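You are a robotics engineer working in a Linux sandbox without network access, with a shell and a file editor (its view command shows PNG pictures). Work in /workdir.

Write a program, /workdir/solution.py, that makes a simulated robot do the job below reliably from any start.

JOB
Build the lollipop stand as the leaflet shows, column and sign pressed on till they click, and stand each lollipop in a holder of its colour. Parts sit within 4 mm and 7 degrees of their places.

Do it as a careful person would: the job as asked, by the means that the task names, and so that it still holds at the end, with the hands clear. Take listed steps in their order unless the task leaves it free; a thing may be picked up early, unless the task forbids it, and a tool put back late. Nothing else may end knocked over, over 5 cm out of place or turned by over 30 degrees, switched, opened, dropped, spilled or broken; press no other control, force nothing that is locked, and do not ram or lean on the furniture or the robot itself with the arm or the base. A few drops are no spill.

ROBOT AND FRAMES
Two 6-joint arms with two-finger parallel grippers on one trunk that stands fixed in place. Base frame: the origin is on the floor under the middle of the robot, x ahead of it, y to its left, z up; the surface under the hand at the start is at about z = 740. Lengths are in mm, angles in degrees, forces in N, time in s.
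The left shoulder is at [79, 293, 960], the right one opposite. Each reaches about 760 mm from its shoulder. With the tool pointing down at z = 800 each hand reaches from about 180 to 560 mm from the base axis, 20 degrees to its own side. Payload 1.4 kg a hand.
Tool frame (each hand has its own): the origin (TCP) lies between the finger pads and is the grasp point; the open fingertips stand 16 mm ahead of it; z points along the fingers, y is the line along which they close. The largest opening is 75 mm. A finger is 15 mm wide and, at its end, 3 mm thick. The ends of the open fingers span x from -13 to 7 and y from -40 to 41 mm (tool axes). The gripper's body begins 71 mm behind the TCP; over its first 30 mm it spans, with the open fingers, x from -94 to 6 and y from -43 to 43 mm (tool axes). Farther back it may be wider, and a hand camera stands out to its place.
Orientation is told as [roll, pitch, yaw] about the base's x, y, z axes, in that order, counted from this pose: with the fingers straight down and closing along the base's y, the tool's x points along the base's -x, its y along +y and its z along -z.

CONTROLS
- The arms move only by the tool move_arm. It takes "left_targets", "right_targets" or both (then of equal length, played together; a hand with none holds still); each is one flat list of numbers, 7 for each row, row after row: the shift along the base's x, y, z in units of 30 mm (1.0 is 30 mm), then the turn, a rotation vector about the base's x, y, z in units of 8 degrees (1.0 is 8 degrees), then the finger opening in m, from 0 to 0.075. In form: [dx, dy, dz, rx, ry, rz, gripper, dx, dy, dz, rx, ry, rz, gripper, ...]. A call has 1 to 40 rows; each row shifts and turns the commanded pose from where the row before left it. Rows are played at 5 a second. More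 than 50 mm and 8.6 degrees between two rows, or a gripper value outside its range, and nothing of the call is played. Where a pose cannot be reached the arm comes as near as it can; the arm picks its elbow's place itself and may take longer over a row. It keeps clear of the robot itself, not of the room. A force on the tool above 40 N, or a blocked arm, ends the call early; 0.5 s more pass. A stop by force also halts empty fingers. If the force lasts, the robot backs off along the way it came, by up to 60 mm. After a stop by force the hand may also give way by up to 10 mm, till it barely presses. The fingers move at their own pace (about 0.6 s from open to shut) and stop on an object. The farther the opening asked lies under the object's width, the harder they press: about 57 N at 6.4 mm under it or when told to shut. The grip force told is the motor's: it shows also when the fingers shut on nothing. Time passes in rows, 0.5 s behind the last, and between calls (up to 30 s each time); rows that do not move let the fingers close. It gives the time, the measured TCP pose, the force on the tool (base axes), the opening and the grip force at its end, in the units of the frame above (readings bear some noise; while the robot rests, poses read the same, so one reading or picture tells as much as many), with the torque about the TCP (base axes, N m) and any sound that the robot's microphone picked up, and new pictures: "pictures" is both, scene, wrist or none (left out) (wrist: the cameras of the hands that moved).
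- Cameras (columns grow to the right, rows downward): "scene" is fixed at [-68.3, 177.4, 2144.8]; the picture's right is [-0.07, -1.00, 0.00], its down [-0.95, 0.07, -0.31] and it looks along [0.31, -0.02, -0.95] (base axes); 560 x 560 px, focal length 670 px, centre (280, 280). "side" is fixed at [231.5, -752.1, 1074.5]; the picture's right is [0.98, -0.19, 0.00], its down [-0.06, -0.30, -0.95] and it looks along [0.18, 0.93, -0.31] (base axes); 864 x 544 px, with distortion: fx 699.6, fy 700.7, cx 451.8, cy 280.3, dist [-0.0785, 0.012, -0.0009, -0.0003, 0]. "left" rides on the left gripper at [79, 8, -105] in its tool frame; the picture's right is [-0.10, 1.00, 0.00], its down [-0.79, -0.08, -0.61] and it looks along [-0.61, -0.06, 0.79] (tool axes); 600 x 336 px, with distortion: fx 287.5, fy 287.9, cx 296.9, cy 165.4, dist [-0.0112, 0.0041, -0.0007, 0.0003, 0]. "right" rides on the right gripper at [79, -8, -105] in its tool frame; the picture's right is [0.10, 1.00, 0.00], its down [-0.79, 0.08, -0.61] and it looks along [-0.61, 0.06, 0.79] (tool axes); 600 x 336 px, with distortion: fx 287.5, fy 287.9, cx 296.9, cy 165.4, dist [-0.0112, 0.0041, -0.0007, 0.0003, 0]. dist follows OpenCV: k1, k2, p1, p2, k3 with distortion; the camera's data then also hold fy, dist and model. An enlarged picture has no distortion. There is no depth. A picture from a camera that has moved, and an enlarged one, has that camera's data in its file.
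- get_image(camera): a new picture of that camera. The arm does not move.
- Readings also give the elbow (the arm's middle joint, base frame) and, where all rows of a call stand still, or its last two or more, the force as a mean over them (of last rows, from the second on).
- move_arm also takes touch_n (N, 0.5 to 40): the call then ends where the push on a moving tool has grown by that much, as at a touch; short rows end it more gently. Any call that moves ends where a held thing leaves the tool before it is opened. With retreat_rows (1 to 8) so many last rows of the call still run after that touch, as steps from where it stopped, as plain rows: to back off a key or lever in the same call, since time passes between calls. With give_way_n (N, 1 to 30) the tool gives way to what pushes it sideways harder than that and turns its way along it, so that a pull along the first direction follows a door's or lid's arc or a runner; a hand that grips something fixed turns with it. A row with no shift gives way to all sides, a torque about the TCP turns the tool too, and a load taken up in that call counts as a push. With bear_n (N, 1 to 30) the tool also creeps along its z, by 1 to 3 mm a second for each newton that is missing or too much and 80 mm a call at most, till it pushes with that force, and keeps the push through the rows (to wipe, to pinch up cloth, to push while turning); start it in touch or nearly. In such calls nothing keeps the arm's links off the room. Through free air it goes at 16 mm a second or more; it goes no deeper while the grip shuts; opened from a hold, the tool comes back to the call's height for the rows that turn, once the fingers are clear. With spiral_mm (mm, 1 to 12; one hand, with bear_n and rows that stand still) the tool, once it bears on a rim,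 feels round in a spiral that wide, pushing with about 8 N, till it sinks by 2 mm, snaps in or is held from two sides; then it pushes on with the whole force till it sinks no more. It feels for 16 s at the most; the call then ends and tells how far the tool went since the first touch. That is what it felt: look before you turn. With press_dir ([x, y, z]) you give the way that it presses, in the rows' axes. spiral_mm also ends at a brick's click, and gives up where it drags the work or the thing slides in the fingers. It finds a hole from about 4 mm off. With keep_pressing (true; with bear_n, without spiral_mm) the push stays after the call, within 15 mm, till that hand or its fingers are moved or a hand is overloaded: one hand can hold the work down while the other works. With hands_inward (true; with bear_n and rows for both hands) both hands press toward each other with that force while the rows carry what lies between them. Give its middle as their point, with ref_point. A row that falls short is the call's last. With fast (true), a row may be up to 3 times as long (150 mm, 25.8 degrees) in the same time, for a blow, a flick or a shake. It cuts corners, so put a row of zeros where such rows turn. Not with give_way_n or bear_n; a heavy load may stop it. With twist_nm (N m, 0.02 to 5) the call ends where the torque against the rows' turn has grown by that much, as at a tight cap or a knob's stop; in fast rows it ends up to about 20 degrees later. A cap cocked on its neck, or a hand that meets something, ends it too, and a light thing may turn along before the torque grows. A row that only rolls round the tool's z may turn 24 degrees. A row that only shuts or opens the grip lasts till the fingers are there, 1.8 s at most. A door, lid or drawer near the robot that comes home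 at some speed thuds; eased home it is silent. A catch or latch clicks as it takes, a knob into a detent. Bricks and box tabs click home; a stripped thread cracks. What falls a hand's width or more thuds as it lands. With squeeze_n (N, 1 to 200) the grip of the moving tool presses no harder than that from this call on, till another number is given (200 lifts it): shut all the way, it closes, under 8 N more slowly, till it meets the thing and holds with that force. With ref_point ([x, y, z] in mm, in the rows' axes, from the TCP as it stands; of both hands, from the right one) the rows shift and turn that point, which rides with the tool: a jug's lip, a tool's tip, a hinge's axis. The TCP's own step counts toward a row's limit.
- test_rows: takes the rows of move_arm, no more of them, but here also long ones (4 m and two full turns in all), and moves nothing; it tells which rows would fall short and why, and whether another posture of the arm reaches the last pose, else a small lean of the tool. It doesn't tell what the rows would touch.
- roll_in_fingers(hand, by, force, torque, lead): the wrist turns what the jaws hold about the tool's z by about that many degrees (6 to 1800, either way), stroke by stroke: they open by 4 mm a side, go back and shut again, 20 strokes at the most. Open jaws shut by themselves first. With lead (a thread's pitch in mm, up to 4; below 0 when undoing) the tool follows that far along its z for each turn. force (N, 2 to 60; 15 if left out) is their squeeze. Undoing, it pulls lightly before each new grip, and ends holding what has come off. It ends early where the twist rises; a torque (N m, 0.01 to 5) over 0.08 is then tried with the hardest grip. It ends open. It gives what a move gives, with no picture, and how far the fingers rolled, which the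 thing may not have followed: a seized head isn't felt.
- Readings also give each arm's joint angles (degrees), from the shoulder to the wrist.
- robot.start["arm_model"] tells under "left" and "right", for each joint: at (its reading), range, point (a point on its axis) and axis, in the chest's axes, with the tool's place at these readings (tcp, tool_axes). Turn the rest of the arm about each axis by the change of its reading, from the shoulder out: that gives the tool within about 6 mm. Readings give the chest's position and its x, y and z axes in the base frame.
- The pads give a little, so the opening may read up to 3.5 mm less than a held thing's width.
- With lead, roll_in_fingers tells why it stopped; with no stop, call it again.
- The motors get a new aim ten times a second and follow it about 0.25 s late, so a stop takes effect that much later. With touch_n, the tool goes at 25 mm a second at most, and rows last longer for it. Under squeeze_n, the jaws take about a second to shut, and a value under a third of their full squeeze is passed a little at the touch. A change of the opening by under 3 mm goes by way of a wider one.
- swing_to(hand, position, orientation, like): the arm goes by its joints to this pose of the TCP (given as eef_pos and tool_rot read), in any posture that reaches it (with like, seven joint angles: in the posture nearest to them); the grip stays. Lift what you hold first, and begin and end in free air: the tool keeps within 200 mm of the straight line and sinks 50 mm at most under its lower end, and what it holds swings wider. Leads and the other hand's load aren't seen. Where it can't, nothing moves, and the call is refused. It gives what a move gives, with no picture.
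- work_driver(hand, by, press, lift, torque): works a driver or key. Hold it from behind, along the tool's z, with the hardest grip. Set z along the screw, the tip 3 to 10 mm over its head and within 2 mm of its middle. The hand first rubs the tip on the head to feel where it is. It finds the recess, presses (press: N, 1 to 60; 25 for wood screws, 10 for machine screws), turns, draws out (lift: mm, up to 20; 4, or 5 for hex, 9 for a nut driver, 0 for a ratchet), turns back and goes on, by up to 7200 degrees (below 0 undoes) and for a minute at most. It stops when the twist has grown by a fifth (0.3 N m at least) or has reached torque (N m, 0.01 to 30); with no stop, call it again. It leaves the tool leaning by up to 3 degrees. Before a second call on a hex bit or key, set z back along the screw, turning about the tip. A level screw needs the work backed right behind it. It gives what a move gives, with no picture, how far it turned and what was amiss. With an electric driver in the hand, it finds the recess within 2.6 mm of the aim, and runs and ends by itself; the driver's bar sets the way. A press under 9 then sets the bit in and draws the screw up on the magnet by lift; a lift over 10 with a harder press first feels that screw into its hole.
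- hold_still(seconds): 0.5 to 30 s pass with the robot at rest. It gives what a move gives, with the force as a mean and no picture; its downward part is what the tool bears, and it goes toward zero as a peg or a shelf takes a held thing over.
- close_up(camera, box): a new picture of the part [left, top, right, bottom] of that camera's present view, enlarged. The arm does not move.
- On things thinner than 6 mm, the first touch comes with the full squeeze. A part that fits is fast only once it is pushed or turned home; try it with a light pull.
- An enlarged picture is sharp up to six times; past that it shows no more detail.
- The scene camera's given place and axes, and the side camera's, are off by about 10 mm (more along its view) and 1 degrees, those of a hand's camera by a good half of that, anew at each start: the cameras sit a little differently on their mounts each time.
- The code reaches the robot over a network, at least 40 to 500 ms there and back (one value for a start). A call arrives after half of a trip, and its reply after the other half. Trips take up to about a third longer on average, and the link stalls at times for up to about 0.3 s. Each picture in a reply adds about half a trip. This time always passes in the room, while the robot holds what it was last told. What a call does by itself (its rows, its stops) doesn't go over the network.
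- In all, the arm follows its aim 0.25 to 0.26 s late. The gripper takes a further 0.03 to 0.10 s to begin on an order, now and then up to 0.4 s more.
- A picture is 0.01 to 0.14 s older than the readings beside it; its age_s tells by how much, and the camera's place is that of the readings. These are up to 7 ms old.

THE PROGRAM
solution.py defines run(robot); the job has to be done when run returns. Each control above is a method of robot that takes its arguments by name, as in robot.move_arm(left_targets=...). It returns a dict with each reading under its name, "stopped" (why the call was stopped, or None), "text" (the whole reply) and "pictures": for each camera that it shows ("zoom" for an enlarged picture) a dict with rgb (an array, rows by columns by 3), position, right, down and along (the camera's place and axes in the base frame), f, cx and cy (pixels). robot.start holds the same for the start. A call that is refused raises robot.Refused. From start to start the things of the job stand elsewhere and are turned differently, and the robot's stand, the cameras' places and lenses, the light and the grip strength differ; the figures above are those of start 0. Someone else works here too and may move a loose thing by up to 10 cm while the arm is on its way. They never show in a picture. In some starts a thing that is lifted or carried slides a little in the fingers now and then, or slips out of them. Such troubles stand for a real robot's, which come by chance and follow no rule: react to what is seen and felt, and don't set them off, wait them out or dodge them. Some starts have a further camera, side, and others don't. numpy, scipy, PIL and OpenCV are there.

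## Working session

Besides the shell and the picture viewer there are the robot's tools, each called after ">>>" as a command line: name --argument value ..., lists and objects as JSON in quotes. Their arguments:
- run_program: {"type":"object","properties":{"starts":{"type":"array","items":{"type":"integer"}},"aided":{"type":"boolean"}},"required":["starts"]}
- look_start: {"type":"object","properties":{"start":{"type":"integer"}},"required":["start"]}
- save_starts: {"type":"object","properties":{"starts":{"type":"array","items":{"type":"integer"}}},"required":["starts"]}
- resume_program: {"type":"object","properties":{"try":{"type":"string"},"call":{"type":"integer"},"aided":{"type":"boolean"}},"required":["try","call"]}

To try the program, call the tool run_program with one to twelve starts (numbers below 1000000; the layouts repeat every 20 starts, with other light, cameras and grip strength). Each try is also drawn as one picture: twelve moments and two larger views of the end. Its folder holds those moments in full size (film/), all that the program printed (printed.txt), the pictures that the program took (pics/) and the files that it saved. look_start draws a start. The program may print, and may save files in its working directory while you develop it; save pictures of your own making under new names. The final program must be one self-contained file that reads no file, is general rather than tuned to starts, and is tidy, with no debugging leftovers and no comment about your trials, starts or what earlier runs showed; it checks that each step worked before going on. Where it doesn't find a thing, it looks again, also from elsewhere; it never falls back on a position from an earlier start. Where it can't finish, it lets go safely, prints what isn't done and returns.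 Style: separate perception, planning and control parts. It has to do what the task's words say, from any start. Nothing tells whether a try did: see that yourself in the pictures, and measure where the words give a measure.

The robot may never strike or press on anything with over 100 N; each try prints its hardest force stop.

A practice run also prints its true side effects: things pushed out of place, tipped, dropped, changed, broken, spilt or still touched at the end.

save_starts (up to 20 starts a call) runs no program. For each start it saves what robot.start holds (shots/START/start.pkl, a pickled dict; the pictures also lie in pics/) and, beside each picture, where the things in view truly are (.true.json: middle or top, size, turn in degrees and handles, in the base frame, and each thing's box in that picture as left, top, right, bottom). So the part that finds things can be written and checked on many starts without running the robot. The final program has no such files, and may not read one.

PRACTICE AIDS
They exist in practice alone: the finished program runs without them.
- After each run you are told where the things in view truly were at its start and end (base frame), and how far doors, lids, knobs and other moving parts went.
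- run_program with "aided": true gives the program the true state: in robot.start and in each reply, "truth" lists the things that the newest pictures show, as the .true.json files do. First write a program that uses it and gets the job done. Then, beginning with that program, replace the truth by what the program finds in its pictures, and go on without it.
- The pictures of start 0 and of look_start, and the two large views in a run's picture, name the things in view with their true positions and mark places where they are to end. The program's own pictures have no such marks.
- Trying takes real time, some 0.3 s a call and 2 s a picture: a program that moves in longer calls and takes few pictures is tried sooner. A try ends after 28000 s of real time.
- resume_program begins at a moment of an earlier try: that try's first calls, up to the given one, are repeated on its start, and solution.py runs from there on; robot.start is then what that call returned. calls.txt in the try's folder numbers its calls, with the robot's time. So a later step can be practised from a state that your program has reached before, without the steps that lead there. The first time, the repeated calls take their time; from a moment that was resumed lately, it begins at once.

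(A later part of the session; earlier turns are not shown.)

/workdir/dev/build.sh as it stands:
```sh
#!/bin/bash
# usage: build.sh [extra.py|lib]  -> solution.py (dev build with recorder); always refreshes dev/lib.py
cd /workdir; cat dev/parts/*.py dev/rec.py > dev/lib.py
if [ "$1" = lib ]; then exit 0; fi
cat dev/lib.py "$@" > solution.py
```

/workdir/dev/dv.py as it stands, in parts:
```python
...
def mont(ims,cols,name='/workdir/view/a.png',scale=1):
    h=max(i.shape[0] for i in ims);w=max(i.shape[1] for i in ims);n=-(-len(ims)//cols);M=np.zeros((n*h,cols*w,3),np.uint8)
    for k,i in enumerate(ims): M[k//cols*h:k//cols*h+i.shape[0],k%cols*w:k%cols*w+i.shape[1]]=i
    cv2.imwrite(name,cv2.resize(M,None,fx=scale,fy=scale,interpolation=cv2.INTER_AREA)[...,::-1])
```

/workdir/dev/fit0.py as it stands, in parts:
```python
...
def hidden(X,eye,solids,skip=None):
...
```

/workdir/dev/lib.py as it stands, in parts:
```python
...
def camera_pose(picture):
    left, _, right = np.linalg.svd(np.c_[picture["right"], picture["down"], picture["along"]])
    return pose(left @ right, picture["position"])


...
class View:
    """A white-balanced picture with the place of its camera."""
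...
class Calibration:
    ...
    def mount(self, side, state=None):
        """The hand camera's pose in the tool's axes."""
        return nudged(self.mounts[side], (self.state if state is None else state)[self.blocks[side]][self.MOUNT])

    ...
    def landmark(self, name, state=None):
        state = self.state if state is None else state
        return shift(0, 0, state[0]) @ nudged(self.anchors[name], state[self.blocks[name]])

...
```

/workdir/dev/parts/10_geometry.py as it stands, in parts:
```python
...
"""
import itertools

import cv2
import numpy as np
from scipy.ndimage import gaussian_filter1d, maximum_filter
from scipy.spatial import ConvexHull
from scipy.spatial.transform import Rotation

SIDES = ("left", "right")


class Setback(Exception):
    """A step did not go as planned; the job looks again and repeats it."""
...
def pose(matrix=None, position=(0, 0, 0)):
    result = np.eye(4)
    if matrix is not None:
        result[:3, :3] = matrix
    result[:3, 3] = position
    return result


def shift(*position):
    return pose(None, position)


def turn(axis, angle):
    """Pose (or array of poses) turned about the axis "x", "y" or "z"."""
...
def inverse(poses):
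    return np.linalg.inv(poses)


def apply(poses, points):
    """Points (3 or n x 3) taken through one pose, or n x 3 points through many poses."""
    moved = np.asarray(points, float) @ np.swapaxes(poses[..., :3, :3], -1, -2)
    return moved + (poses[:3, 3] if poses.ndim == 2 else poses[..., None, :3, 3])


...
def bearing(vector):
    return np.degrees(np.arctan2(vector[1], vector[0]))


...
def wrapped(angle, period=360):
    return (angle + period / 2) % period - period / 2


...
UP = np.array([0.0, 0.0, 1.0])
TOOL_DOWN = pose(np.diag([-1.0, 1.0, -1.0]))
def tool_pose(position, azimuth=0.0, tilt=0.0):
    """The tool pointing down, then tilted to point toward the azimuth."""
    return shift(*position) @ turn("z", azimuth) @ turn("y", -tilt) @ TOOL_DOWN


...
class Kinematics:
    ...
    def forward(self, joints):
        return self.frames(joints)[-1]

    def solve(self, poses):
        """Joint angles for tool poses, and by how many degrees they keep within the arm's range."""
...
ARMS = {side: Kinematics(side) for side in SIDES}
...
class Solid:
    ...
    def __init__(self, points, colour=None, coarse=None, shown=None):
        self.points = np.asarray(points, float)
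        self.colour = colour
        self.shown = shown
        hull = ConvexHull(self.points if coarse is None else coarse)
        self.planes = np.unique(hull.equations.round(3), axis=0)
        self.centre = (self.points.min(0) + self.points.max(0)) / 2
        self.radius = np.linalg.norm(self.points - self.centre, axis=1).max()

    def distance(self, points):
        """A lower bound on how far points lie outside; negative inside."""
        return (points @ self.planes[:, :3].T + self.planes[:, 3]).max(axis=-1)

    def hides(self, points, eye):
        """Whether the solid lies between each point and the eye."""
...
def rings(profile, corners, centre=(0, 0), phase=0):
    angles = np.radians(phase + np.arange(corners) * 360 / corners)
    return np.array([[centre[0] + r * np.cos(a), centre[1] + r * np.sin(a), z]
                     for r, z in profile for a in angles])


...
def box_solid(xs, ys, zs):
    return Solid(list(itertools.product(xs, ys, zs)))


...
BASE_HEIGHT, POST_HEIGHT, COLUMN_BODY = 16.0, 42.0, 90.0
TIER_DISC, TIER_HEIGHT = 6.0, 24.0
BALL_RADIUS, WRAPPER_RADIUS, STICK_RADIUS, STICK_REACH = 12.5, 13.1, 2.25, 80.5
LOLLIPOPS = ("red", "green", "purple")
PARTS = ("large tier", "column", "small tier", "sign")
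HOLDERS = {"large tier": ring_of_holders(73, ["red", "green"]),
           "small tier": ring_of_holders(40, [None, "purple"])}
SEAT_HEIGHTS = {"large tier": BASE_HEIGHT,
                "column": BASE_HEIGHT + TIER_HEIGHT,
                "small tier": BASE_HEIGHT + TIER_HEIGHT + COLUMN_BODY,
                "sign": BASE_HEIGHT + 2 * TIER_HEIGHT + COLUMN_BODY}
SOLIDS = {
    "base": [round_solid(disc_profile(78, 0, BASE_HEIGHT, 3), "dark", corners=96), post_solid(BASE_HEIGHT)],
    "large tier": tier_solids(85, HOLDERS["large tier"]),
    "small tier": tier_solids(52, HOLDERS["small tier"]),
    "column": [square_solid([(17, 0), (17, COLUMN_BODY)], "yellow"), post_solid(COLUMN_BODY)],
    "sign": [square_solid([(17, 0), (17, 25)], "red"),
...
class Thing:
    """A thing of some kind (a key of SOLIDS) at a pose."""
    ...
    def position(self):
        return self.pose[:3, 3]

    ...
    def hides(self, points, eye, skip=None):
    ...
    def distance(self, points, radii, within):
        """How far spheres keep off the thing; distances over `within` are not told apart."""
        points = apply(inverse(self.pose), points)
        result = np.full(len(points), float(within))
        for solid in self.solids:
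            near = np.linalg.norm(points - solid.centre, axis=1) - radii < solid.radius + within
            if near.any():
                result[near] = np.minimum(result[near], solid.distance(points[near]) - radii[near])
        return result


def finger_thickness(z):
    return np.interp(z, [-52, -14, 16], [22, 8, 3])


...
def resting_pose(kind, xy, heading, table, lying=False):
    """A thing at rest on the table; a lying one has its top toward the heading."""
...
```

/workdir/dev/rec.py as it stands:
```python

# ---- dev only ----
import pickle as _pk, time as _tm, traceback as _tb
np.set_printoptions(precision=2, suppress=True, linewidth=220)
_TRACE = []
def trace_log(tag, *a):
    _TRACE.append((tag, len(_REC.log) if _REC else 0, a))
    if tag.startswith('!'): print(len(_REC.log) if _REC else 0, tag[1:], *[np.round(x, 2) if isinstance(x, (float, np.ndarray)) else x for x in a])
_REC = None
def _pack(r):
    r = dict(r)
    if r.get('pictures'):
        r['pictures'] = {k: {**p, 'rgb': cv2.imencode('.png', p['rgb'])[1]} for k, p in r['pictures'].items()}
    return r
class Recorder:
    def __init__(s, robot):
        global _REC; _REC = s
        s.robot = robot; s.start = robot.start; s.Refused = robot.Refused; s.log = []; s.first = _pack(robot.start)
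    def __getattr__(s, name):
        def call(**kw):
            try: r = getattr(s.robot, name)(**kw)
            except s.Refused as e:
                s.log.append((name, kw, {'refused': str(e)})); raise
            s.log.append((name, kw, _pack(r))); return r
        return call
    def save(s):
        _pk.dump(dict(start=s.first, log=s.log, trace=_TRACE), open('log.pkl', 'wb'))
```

```bash
cd /workdir
cat > dev/parts/28_world.py <<'E'

# ---- What is known of the table ------------------------------------------------------

class World:
    """The loose things, the obstacles, and the stand as far as it is built."""

    ROBOT = Thing("robot", np.eye(4), [box_solid((-40, 186), (-405, 405), (826, 900)),
                                       box_solid((-80, 80), (-80, 80), (826, 1600))])
    TABLE = [box_solid((100, 1100), (-1100, 1100), (-40, 0))]

    def __init__(self, calibration):
        self.calibration = calibration
        self.leaflet = None
        self.loose = []
        self.built = []
        self.filled = []

    @property
    def table(self):
        return self.calibration.table

    def part(self, kind):
        return Thing(kind, self.calibration.landmark(kind))

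    def seat(self, kind):
        """Where a part belongs; the same turned by quarter turns is as good."""
        if kind in ("small tier", "sign") and "column" in self.built:
            return self.part("column").pose @ shift(0, 0, SEAT_HEIGHTS[kind] - SEAT_HEIGHTS["column"])
        return self.part("base").pose @ shift(0, 0, SEAT_HEIGHTS[kind])

    def free_holders(self, colour):
        return [(tier, k) for tier in HOLDERS for k, (shade, _) in enumerate(HOLDERS[tier])
                if shade == colour and (tier, k) not in self.filled]

    def standing(self, holder):
        """The lollipop as it stands, or will stand, in a holder (tier, number)."""
        tier, number = holder
        colour, centre = HOLDERS[tier][number]
        return Thing(colour, self.part(tier).pose @ shift(*centre, HOLDER_FLOOR + STICK_REACH), doubt=3.0)

    def stand(self):
        return [self.part(kind) for kind in self.built] + [self.standing(holder) for holder in self.filled]

    def things(self, but=None):
        return self.stand() + [thing for thing in [*self.loose, self.leaflet] if thing and thing is not but]

    def obstacles(self, but=None):
        return [self.ROBOT, Thing("table", shift(0, 0, self.table), self.TABLE), *self.things(but)]

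E
cat > dev/parts/30_planning.py <<'E'

# ======================================================================================
# Planning
# ======================================================================================

# ---- Keeping clear -------------------------------------------------------------------

def chain(start, end, radius):
    """Spheres (x, y, z, radius) in a row."""
    count = int(np.linalg.norm(np.subtract(end, start)) / max(radius, 5)) + 2
    return np.c_[np.linspace(start, end, count), np.full(count, radius)]


def finger_spheres():
    rows = []
    for z in (14.5, 10, 5, -1, -8, -16, -25, -35, -46):
        radius = finger_thickness(z) / 2
        back = np.interp(z, [-46, -26, 16], [-92, -48, -5]) + 1.2 * radius
        rows.append(chain((back, radius, z), (6.5 - radius, radius, z), 1.5 * radius) * (1, 1, 1, 1 / 1.5))
    return np.vstack(rows)


def load_spheres(kind):
    if kind in LOLLIPOPS:
        return np.vstack([(0, 0, 0, WRAPPER_RADIUS), chain((0, 0, -15), (0, 0, 3 - STICK_REACH), 3)])
    if kind in HOLDERS:
        rim = rings([(SOLIDS[kind][0].points[:, 0].max() * share - 10, 12) for share in (1, 0.6)], 24)
        return np.c_[rim, np.full(len(rim), 12)]
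    edges = [chain((x, y, 6), (x, y, 84 if kind == "column" else 19), 7) for x in (-11, 11) for y in (-11, 11)]
    top = [chain((0, 0, 100), (0, 0, 120), 15)] if kind == "column" else \
        [chain((0, 0, 30), (0, 0, 80), 9), [(0, 0, 104, 27)]]
    return np.vstack(edges + top)


FINGER_SPHERES = finger_spheres()
HAND_SPHERES = np.vstack([*(chain((-80, y, -73), (-7, y, -73), 19) for y in (-29, -10, 10, 29)),
                          chain((-44, 0, -100), (-44, 0, -190), 37),
                          chain((-10, 0, -122), (70, 0, -122), 11)])
LINK_SPHERES = {1: chain((0, 0, 110), (0, 0, 264), 55),
                2: chain((0, 0, 0), (245, 0, 60), 52),
                3: np.vstack([chain((0, 0, 0), (74, 0, 0), 45), chain((74, 0, 30), (74, 0, 70), 42)])}


class Body:
    """Spheres that cover an arm, its hand at some opening, and its load (a Thing in the tool's axes)."""

    def __init__(self, side, opening, load=None):
        self.kinematics = ARMS[side]
        finger = FINGER_SPHERES + (0, opening / 2, 0, 0)
        hand = [HAND_SPHERES, finger, finger * (1, -1, 1, 1), [(88, 8 * self.kinematics.outward, -116, 23)]]
        if load:
            spheres = load_spheres(load.kind)
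            hand.append(np.c_[apply(load.pose, spheres[:, :3]), spheres[:, 3]])
        self.spheres = {**LINK_SPHERES, 6: np.vstack(hand)}
        self.radii = np.concatenate([spheres[:, 3] for spheres in self.spheres.values()])

    def centres(self, postures):
        frames = self.kinematics.frames(postures)
        return np.concatenate([apply(frames[k], spheres[:, :3]) for k, spheres in self.spheres.items()], axis=-2)


class Space:
    """The room that a body has among obstacles and, if given as (body, posture), the other arm."""

    WIDE = 30.0

    def __init__(self, body, obstacles, other=None):
        self.body, self.obstacles = body, obstacles
        self.other = other and (other[0].centres(other[1]), other[0].radii)

    def clearance(self, postures):
        centres = self.body.centres(np.atleast_2d(postures))
        points, radii = centres.reshape(-1, 3), np.tile(self.body.radii, len(centres))
        gaps = [thing.distance(points, radii, self.WIDE + thing.doubt) - thing.doubt for thing in self.obstacles]
        if self.other:
            gaps.append((cdist(points, self.other[0]) - self.other[1]).min(axis=1) - radii)
        return np.min(gaps, axis=0).reshape(len(centres), -1).min(axis=1)

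    def clearance_at(self, tool, lifts=(0,)):
        """The least clearance at a tool pose lifted by each of some heights."""
        return self.clearance(self.body.kinematics.solve(np.array([shift(0, 0, h) @ tool for h in lifts]))[0]).min()


def route(space, start, goal):
    """Waypoints (joint angles) of a short way to the goal that keeps well clear of everything."""
    kinematics = space.body.kinematics
    ends = kinematics.forward(np.array([start, goal]))
    end_gaps = space.clearance(np.array([start, goal]))

    def passable(a, b):
        postures = np.linspace(a, b, int(np.abs((b - a) * (1, 1, 1, 0.6, 0.5, 0.3)).max() / 1.2) + 3)
        away = np.linalg.norm(kinematics.forward(postures)[:, None, :3, 3] - ends[:, :3, 3], axis=2)
        needed = np.minimum((end_gaps - 2 + 0.2 * np.maximum(away - 15, 0)).min(axis=1), 25)
        return (space.clearance(postures) >= needed).all()

    shifts = [shift(0, 0, h) for h in (35, 80, 150)]
    vias = [move @ end for end in ends for move in shifts] + [end @ shift(0, 0, -60) for end in ends]
    for yaw in np.linspace(start[0], goal[0], 3):
        vias += [tool_pose(kinematics.root + apply(turn("z", yaw), (out, 0, up)), yaw, tilt)
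                 for out, up, tilt in ((260, 30, 0), (200, 110, 20), (330, 190, 45))]
    postures, room = kinematics.solve(np.array(vias))
    nodes = np.vstack([start, goal, postures[room > 2]])
    for extra in (0, 40):
        scatter = np.random.default_rng(0).normal(size=(extra, 6)) * (25, 20, 20, 25, 25, 25)
        nodes = np.vstack([nodes, np.clip(np.linspace(start, goal, extra) + scatter - (0, 15, 0, 0, 0, 0),
                                          kinematics.LOW + (0, 50, 20, 5, 5, 5), kinematics.HIGH - 5)])
        lengths, checked = cdist(nodes, nodes) + 15, set()
        for _ in range(400):
            costs, before = dijkstra(lengths, indices=0, return_predecessors=True)
            if np.isinf(costs[1]):
                break
            path = [1]
            while path[0] != 0:
                path.insert(0, before[path[0]])
            for a, b in set(zip(path, path[1:])) - checked:
                if not passable(nodes[a], nodes[b]):
                    lengths[a, b] = lengths[b, a] = 0
                    break
                checked.add((a, b))
            else:
                return list(nodes[path[1:]])
    raise Setback("there is no clear way for the arm")


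def strain(side, tools, lift=0.0):
    """How awkward tool poses are, also when lifted that far: infinite if out of reach."""
    joints, room = ARMS[side].solve(tools)
    if lift:
        room = np.minimum(room, ARMS[side].solve(shift(0, 0, lift) @ tools)[1])
    return np.where(room > 2, 6 / np.maximum(room, 2) + (joints[..., 4] / 60) ** 2, np.inf)


def cheapest(costs, extra, tries=80):
    """(total, index) of the candidate whose cost plus extra(*index) is least; extra is dear to compute."""
    best = np.inf, None
    for flat in np.argsort(costs, axis=None)[:tries]:
        index = np.unravel_index(flat, costs.shape)
        if costs[index] >= best[0]:
            break
        best = min(best, (costs[index] + extra(*index), index), key=lambda option: option[0])
    return best


def crowding(clearance, wanted=2.5):
    """The cost of having less clearance than wanted."""
    return np.inf if clearance < wanted - 4 else max(wanted - clearance, 0) ** 2 / 2


# ---- Grasps --------------------------------------------------------------------------

BALL_SEAT = np.array([-3.0, 0.0, 6.5])
Grip = namedtuple("Grip", "width opening squeeze lift hover")
GRIPS = {"large tier": Grip(34, 56, 200, 30, POST_HEIGHT), "small tier": Grip(34, 52, 200, 30, POST_HEIGHT),
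         "column": Grip(34, 60, 200, 35, POST_HEIGHT - TIER_HEIGHT),
         "sign": Grip(46, 72, 200, 45, POST_HEIGHT - TIER_HEIGHT),
         **{colour: Grip(25, 44, 25, 30, TIER_HEIGHT - HOLDER_FLOOR) for colour in LOLLIPOPS}}


def grasp(point, pad, azimuth, tilt, floor=-np.inf):
    """A tool pose with its pad point at that point, raised if the fingertips would be under floor."""
    tool = tool_pose(point, azimuth, tilt) @ shift(*np.negative(pad))
    lowest = apply(tool, [(6.5, 0, 16), (-5, 0, 16)])[:, 2].min()
    return shift(0, 0, max(floor - lowest, 0)) @ tool


def grasps_of(kind):
    """Tool poses in a thing's axes, their costs, and which of them serve to put it in its place."""
    if kind in LOLLIPOPS:
        lying = resting_pose(kind, (0, 0), 0, 0)
        options = [(inverse(lying) @ grasp(lying[:3, 3], BALL_SEAT, azimuth, tilt, 3.0),
                    ((tilt - 5) / 25) ** 2 + abs(wrapped(azimuth, 180)) / 30, azimuth == 0)
                   for azimuth in (0, 25, -25, 45, -45, 180, 155, -155, 135, -135) for tilt in range(-35, 46, 5)]
    elif kind in HOLDERS:
        options = [(grasp((0, 0, 15), (0, 0, 9), azimuth, tilt, TIER_DISC + 3), ((tilt - 15) / 18) ** 2, True)
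                   for azimuth in range(0, 360, 90) for tilt in range(-20, 51, 5)]
    else:
        height, pad, step = (76, (-2, 0, 7), 90) if kind == "column" else (101, (-3, 0, 4), 15)
        options = [(grasp((0, 0, height), pad, azimuth, tilt), ((tilt - 15) / 22) ** 2, tilt <= 60)
                   for azimuth in range(0, 360, step) for tilt in range(-20, 111, 5)]
    return [np.array(column) for column in zip(*options)]


GRASPS = {kind: grasps_of(kind) for kind in GRIPS}


def held_lollipop(ball, angle):
    """The pose, in the tool's axes, of a lollipop whose stick leans from z toward x by that angle."""
    return shift(*ball) @ turn("y", np.add(angle, 180))


def stick_angle(held):
    return np.degrees(np.arctan2(-held[0, 2], -held[2, 2]))


def pusher_poses(side, tools, ball, angle, back=0.0):
    """Where the other hand's shut fingers lie against a stick at that angle in this side's hand."""
    way = ARMS[side].outward
    across = pose([[-1, 0, 0], [0, 0, way], [0, way, 0]], (0, -way * back, 0))
    level = turn("y", min(95 - angle, 0))
    return tools @ shift(*ball) @ turn("y", angle) @ shift(0, 0, 55) @ level @ across @ shift(-8.7, 0, -1)


def other_side(side):
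    return SIDES[side == "left"]


def parking_posture(side):
    kinematics = ARMS[side]
    place = kinematics.root + (-15, 185 * kinematics.outward, 55)
    return kinematics.solve(tool_pose(place, 95 * kinematics.outward))[0]


# ---- Choosing arms, grasps and places ------------------------------------------------

Choice = namedtuple("Choice", "cost side tool angle", defaults=(np.inf, None, None, None))


class Planner:
    """Chooses how to look at things, take them, and bring them to their places."""

    RELAY = 8.0
    STICK_ANGLES = np.arange(15, 51, 5)

    def __init__(self, world):
        self.world = world

    def space(self, side, opening, load=None, but=None):
        return Space(Body(side, opening, load), self.world.obstacles(but))

    def _hidden(self, side, tool, points, but=None):
        eye = (tool @ self.world.calibration.mount(side))[:3, 3]
        return np.any([thing.hides(np.atleast_2d(points), eye) for thing in self.world.things(but)], axis=0).mean()

    def viewpoint(self, side, point, opening, distance=220, near=None, unlike=(), but=None, marks=None):
        """A tool pose whose camera looks at a point: like the posture near, or unlike other postures.

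        marks are points that should not be hidden.
        """
        kinematics, space = ARMS[side], self.space(side, opening)
        toward = bearing(point - kinematics.root)
        sight = apply(turn("y", -25), UP)
        eye = self.world.calibration.mount(side)[:3, 3]
        options = list(itertools.product(range(-75, 76, 15), range(-30, 61, 10), (1, 1.25, 1.6)))
        tools = np.array([tool_pose(point, toward + azimuth, tilt) @ shift(*-(eye + sight * distance * far))
                          for azimuth, tilt, far in options])
        postures = kinematics.solve(tools)[0]
        costs = strain(side, tools) + [3 * (far - 1) + (tilt / 50) ** 2 for _, tilt, far in options]
        if near is not None:
            costs += np.linalg.norm(postures - near, axis=1) / 30
        if len(unlike):
            costs += np.maximum(70 - cdist(postures, unlike).min(axis=1), 0) / 10
        cost, index = cheapest(costs, lambda k: crowding(space.clearance(postures[k])[0] / 4, 7) + (
            0 if marks is None else 8 * self._hidden(side, tools[k], marks, but)), 200)
        return Choice(cost, side, tools[index]) if index else Choice()

    def _seating_costs(self, side, kind, grasps):
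        """Tool poses and their costs, by grasp and quarter turn, that put a part on its seat."""
        tools = self.world.seat(kind) @ turn("z", np.arange(0, 360, 90)) @ grasps[:, None]
        return tools, strain(side, tools, GRIPS[kind].hover + (8 if kind == "sign" else 25))

    def seating(self, side, kind, held):
        """The tool pose that puts a held part on its seat."""
        tools, costs = self._seating_costs(side, kind, inverse(held)[None])
        space, grip = self.space(side, GRIPS[kind].opening), GRIPS[kind]
        cost, index = cheapest(costs, lambda *k: crowding(space.clearance_at(tools[k], (0, grip.hover))))
        return Choice(cost, side, tools[index]) if index else Choice()

    def insertion(self, side, holder, held=None):
        """The tool pose that stands a lollipop in a holder; unless held is given, also the stick's angle."""
        helds = held_lollipop(BALL_SEAT, self.STICK_ANGLES) if held is None else held[None]
        angles = np.array([stick_angle(each) for each in helds])
        upright = self.world.standing(holder).pose
        tools = upright @ turn("z", np.arange(0, 360, 10)) @ inverse(helds)[:, None]
        costs = strain(side, tools, 45 if held is None else 30) + ((angles[:, None] - 20) / 18) ** 2
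        space = self.space(side, 38)
        mouth = apply(upright, [(x, y, 21 - STICK_REACH) for x, y in ((0, 0), (7, 0), (-7, 0), (0, 7), (0, -7))])

        def extra(*k):
            cost = crowding(space.clearance_at(tools[k], (0, 22, 45)) / 2, 5)
            return cost + 5 * self._hidden(side, shift(0, 0, 24) @ tools[k], mouth) if np.isfinite(cost) else cost

        cost, index = cheapest(costs, extra, 150)
        return Choice(cost, side, tools[index], angles[index[0]]) if index else Choice()

    def _onward_costs(self, side, kind):
        """For each grasp, what it costs to put the thing in its place, as far as reach goes."""
        grasps, _, serve = GRASPS[kind]
        costs = 0.0 if kind in LOLLIPOPS else self._seating_costs(side, kind, grasps)[1].min(axis=1)
        return np.where(serve, costs, np.inf)

    def picking(self, side, thing, direct=True):
        """The best grasp of a thing; if direct, among those that serve to put it in its place."""
        grasps, costs, _ = GRASPS[thing.kind]
        grip, tools = GRIPS[thing.kind], thing.pose @ grasps
        costs = costs + strain(side, tools, grip.lift + 10)
        onward = self._onward_costs(side, thing.kind) if direct else 0 * grasps[:, 0, 0]
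        others = [Thing(t.kind, t.pose, t.solids, min(t.doubt, 2)) for t in self.world.obstacles(thing)]
        space = Space(Body(side, grip.opening), others + [Thing(thing.kind, thing.pose)])

        def extra(k):
            cost = crowding(space.clearance_at(tools[k], (0, grip.lift / 2, grip.lift)))
            if direct and thing.kind in PARTS and np.isfinite(cost):
                cost += self.seating(side, thing.kind, inverse(grasps[k])).cost - onward[k]
            return cost

        cost, index = cheapest(costs + onward, extra)
        return Choice(cost, side, tools[index]) if index else Choice()

    def fetching(self, thing, onward):
        """The grasp with which to take a thing; onward is each side's cost for placing it from there.

        If no arm can both take and place it, it is taken to be set down elsewhere.
        """
        options = []
        for side in SIDES:
            direct, indirect = self.picking(side, thing), self.picking(side, thing, False)
            options += [direct._replace(cost=direct.cost + onward[side]),
                        indirect._replace(cost=indirect.cost + min(onward.values()) + self.RELAY)]
        return min(options, key=lambda choice: choice.cost)

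    def next_lollipop(self, colour):
        """Pair the loose lollipops of a colour with its free holders, and choose the pair to do next."""
        things, holders = [t for t in self.world.loose if t.kind == colour], self.world.free_holders(colour)
        inserting = np.array([[self.insertion(side, holder).cost for side in SIDES] for holder in holders])
        direct, indirect = (np.array([[self.picking(side, thing, way).cost for side in SIDES] for thing in things])
                            for way in (True, False))
        costs = np.minimum((direct[:, None] + inserting).min(axis=2),
                           indirect.min(axis=1)[:, None] + inserting.min(axis=1) + self.RELAY)
        pairs = zip(*linear_sum_assignment(np.minimum(costs, 1000)))
        i, k = max(pairs, key=lambda pair: (np.isfinite(costs[pair]), inserting[pair[1]].min()))
        return things[i], holders[k], dict(zip(SIDES, inserting[k]))

    def pivot_station(self, side, load, start, end):
        """A tool pose at which the other hand can push a held stick from one angle to the other."""
        helper, way, ball = other_side(side), ARMS[side].outward, load.position
        options = list(itertools.product(range(260, 420, 40), range(-240, 241, 40), range(880, 1130, 40),
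                                         (20, 35, 50, 65), (0, 15), (15, 30)))
        x, y, z, azimuth, tilt, lean = np.array(options, float).T
        tools = turn("z", -way * azimuth) @ turn("y", -tilt) @ TOOL_DOWN @ turn("x", way * lean)
        tools[:, :3, 3] = np.c_[x, y, z]
        stages = [(start, 55), (start, 0), ((start + end) / 2, 0), (end, 0), (end + 12, 55)]
        pushers = np.stack([pusher_poses(side, tools, ball, *stage) for stage in stages], axis=1)
        off_stand = np.linalg.norm(np.c_[x, y] - self.world.part("base").position[:2], axis=1)
        costs = strain(side, tools) + strain(helper, pushers).max(axis=1) + (z - 880) / 100
        costs += np.maximum(170 - off_stand, 0) / 25
        holding = self.space(side, GRIPS[load.kind].width, Thing(load.kind, held_lollipop(ball, end)))
        pushing = self.space(helper, 0)

        def extra(k):
            gap = min(holding.clearance_at(tools[k]), pushing.clearance(ARMS[helper].solve(pushers[k])[0]).min())
            return crowding(gap / 3, 9)

        cost, index = cheapest(costs, extra, 400)
        return Choice(cost, side, tools[index]) if index else Choice()

    def resting_place(self, side, kind, grasps, onward):
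        """Where to set a held thing down so that it can be taken on: (tool pose, pose of the thing).

        grasps: pairs of a resting pose at the origin and the tool's pose in the thing's axes.
        """
        base, grip = self.world.part("base").position, GRIPS[kind]
        spots = np.array(list(itertools.product(np.arange(max(base[0] - 190, 290), base[0] + 130, 30),
                                                np.arange(-480, 560, 30), [self.world.table])))
        lying = [t for t in self.world.things() if t.kind != "leaflet"]
        margin = {"large tier": 100, "small tier": 70}.get(kind, 45)
        spots = spots[np.min([t.distance(spots + (0, 0, 10), np.zeros(len(spots)), 200) for t in lying], 0) > margin]
        places = np.array([shift(*spot) for spot in spots])[:, None] @ turn("z", np.arange(0, 360, 30))
        rests = np.stack([places @ rest for rest, _ in grasps], axis=2)
        tools = rests @ np.array([tool for _, tool in grasps])
        costs = strain(side, tools, grip.lift + 10)
        reachable, after = np.isfinite(costs), np.full(costs.shape, 40.0)
        for taker in SIDES:
            serving = GRASPS[kind][1] + self._onward_costs(taker, kind) + onward[taker]
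            best = np.argsort(serving)[:40]
            best = best[np.isfinite(serving[best])]
            if len(best):
                taking = strain(taker, rests[reachable][:, None] @ GRASPS[kind][0][best], grip.lift + 10)
                after[reachable] = np.minimum(after[reachable], (taking + serving[best]).min(axis=1))
        costs += after + np.linalg.norm(rests[..., :2, 3] - base[:2], axis=-1) / 300
        space = self.space(side, grip.opening)

        def extra(*k):
            thing, spheres = Thing(kind, rests[k]), load_spheres(kind)
            gap = min(other.distance(apply(thing.pose, spheres[:, :3]), spheres[:, 3], 30).min()
                      for other in self.world.things())
            cost = crowding(gap / 4, 7) + crowding(space.clearance_at(shift(0, 0, 8) @ tools[k], (0, 30)) / 2, 5)
            if np.isfinite(cost):
                cost += min(40, *(self.picking(taker, thing).cost + onward[taker] for taker in SIDES)) - after[k]
            return cost

        _, index = cheapest(costs, extra, 120)
        if not index:
            raise Setback(f"there is no free place to set the {kind} down")
        return tools[index], rests[index]

E
python3 - <<'E'
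p='/workdir/dev/parts/10_geometry.py';s=open(p).read()
s=s.replace('''import itertools

import cv2
import numpy as np
from scipy.ndimage import gaussian_filter1d, maximum_filter
from scipy.spatial import ConvexHull
''','''import itertools
from collections import namedtuple

import cv2
import numpy as np
from scipy.ndimage import gaussian_filter1d, maximum_filter
from scipy.optimize import least_squares, linear_sum_assignment
from scipy.sparse.csgraph import dijkstra
from scipy.spatial import ConvexHull
from scipy.spatial.distance import cdist
''')
s=s.replace("TIER_DISC, TIER_HEIGHT = 6.0, 24.0","TIER_DISC, TIER_HEIGHT, HOLDER_FLOOR = 6.0, 24.0, 6.0")
s=s.replace('''        result = np.full(len(points), float(within))
        for solid in self.solids:
            near = np.linalg.norm(points - solid.centre, axis=1) - radii < solid.radius + within
            if near.any():
                result[near] = np.minimum(result[near], solid.distance(points[near]) - radii[near])
        return result
''','''        result = np.full(len(points), float(within))
        extent = max(np.linalg.norm(solid.centre) + solid.radius for solid in self.solids)
        close = np.flatnonzero(np.linalg.norm(points, axis=1) - radii < extent + within)
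        for solid in self.solids if len(close) else ():
            outside = np.linalg.norm(points[close] - solid.centre, axis=1) - solid.radius
            near = outside - radii[close] < within
            gaps = np.maximum(solid.distance(points[close[near]]), outside[near]) - radii[close[near]]
            result[close[near]] = np.minimum(result[close[near]], gaps)
        return result
''')
s=s.replace('''        self.centre = (self.points.min(0) + self.points.max(0)) / 2
''','''        self.low, self.high = self.points.min(0), self.points.max(0)
        self.centre = (self.low + self.high) / 2
''')
s=s.replace('''        return (points @ self.planes[:, :3].T + self.planes[:, 3]).max(axis=-1)
''','''        off_box = np.linalg.norm(points - np.clip(points, self.low, self.high), axis=1)
        off_planes = (points @ self.planes[:, :3].T + self.planes[:, 3]).max(axis=1)
        return np.where(off_box > 0, np.maximum(off_box, off_planes), off_planes)
''')
s=s.replace('''            outside = np.linalg.norm(points[close] - solid.centre, axis=1) - solid.radius
            near = outside - radii[close] < within
            gaps = np.maximum(solid.distance(points[close[near]]), outside[near]) - radii[close[near]]
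            result[close[near]] = np.minimum(result[close[near]], gaps)
''','''            near = close[np.linalg.norm(points[close] - solid.centre, axis=1) - radii[close] < solid.radius + within]
            result[near] = np.minimum(result[near], solid.distance(points[near]) - radii[near])
''')
open(p,'w').write(s)
E
dev/build.sh lib; cat > dev/x/t2.py <<'E'
import sys; sys.path.insert(0,'/workdir/dev')
from dv import *
for s in map(int,sys.argv[1:]):
    p=pickle.load(open(f'shots/{s}/start.pkl','rb'))['pictures']['scene'];v=View(p,camera_pose(p))
    ims=globals().setdefault('ims',[]);ims.append(np.clip(v.image,0,255).astype(np.uint8))
mont(ims,4,scale=.7)
E
python3 dev/x/t2.py 1 2 3 4 5 7 8 9 10 11 12 13
```

```text
(no output)
```

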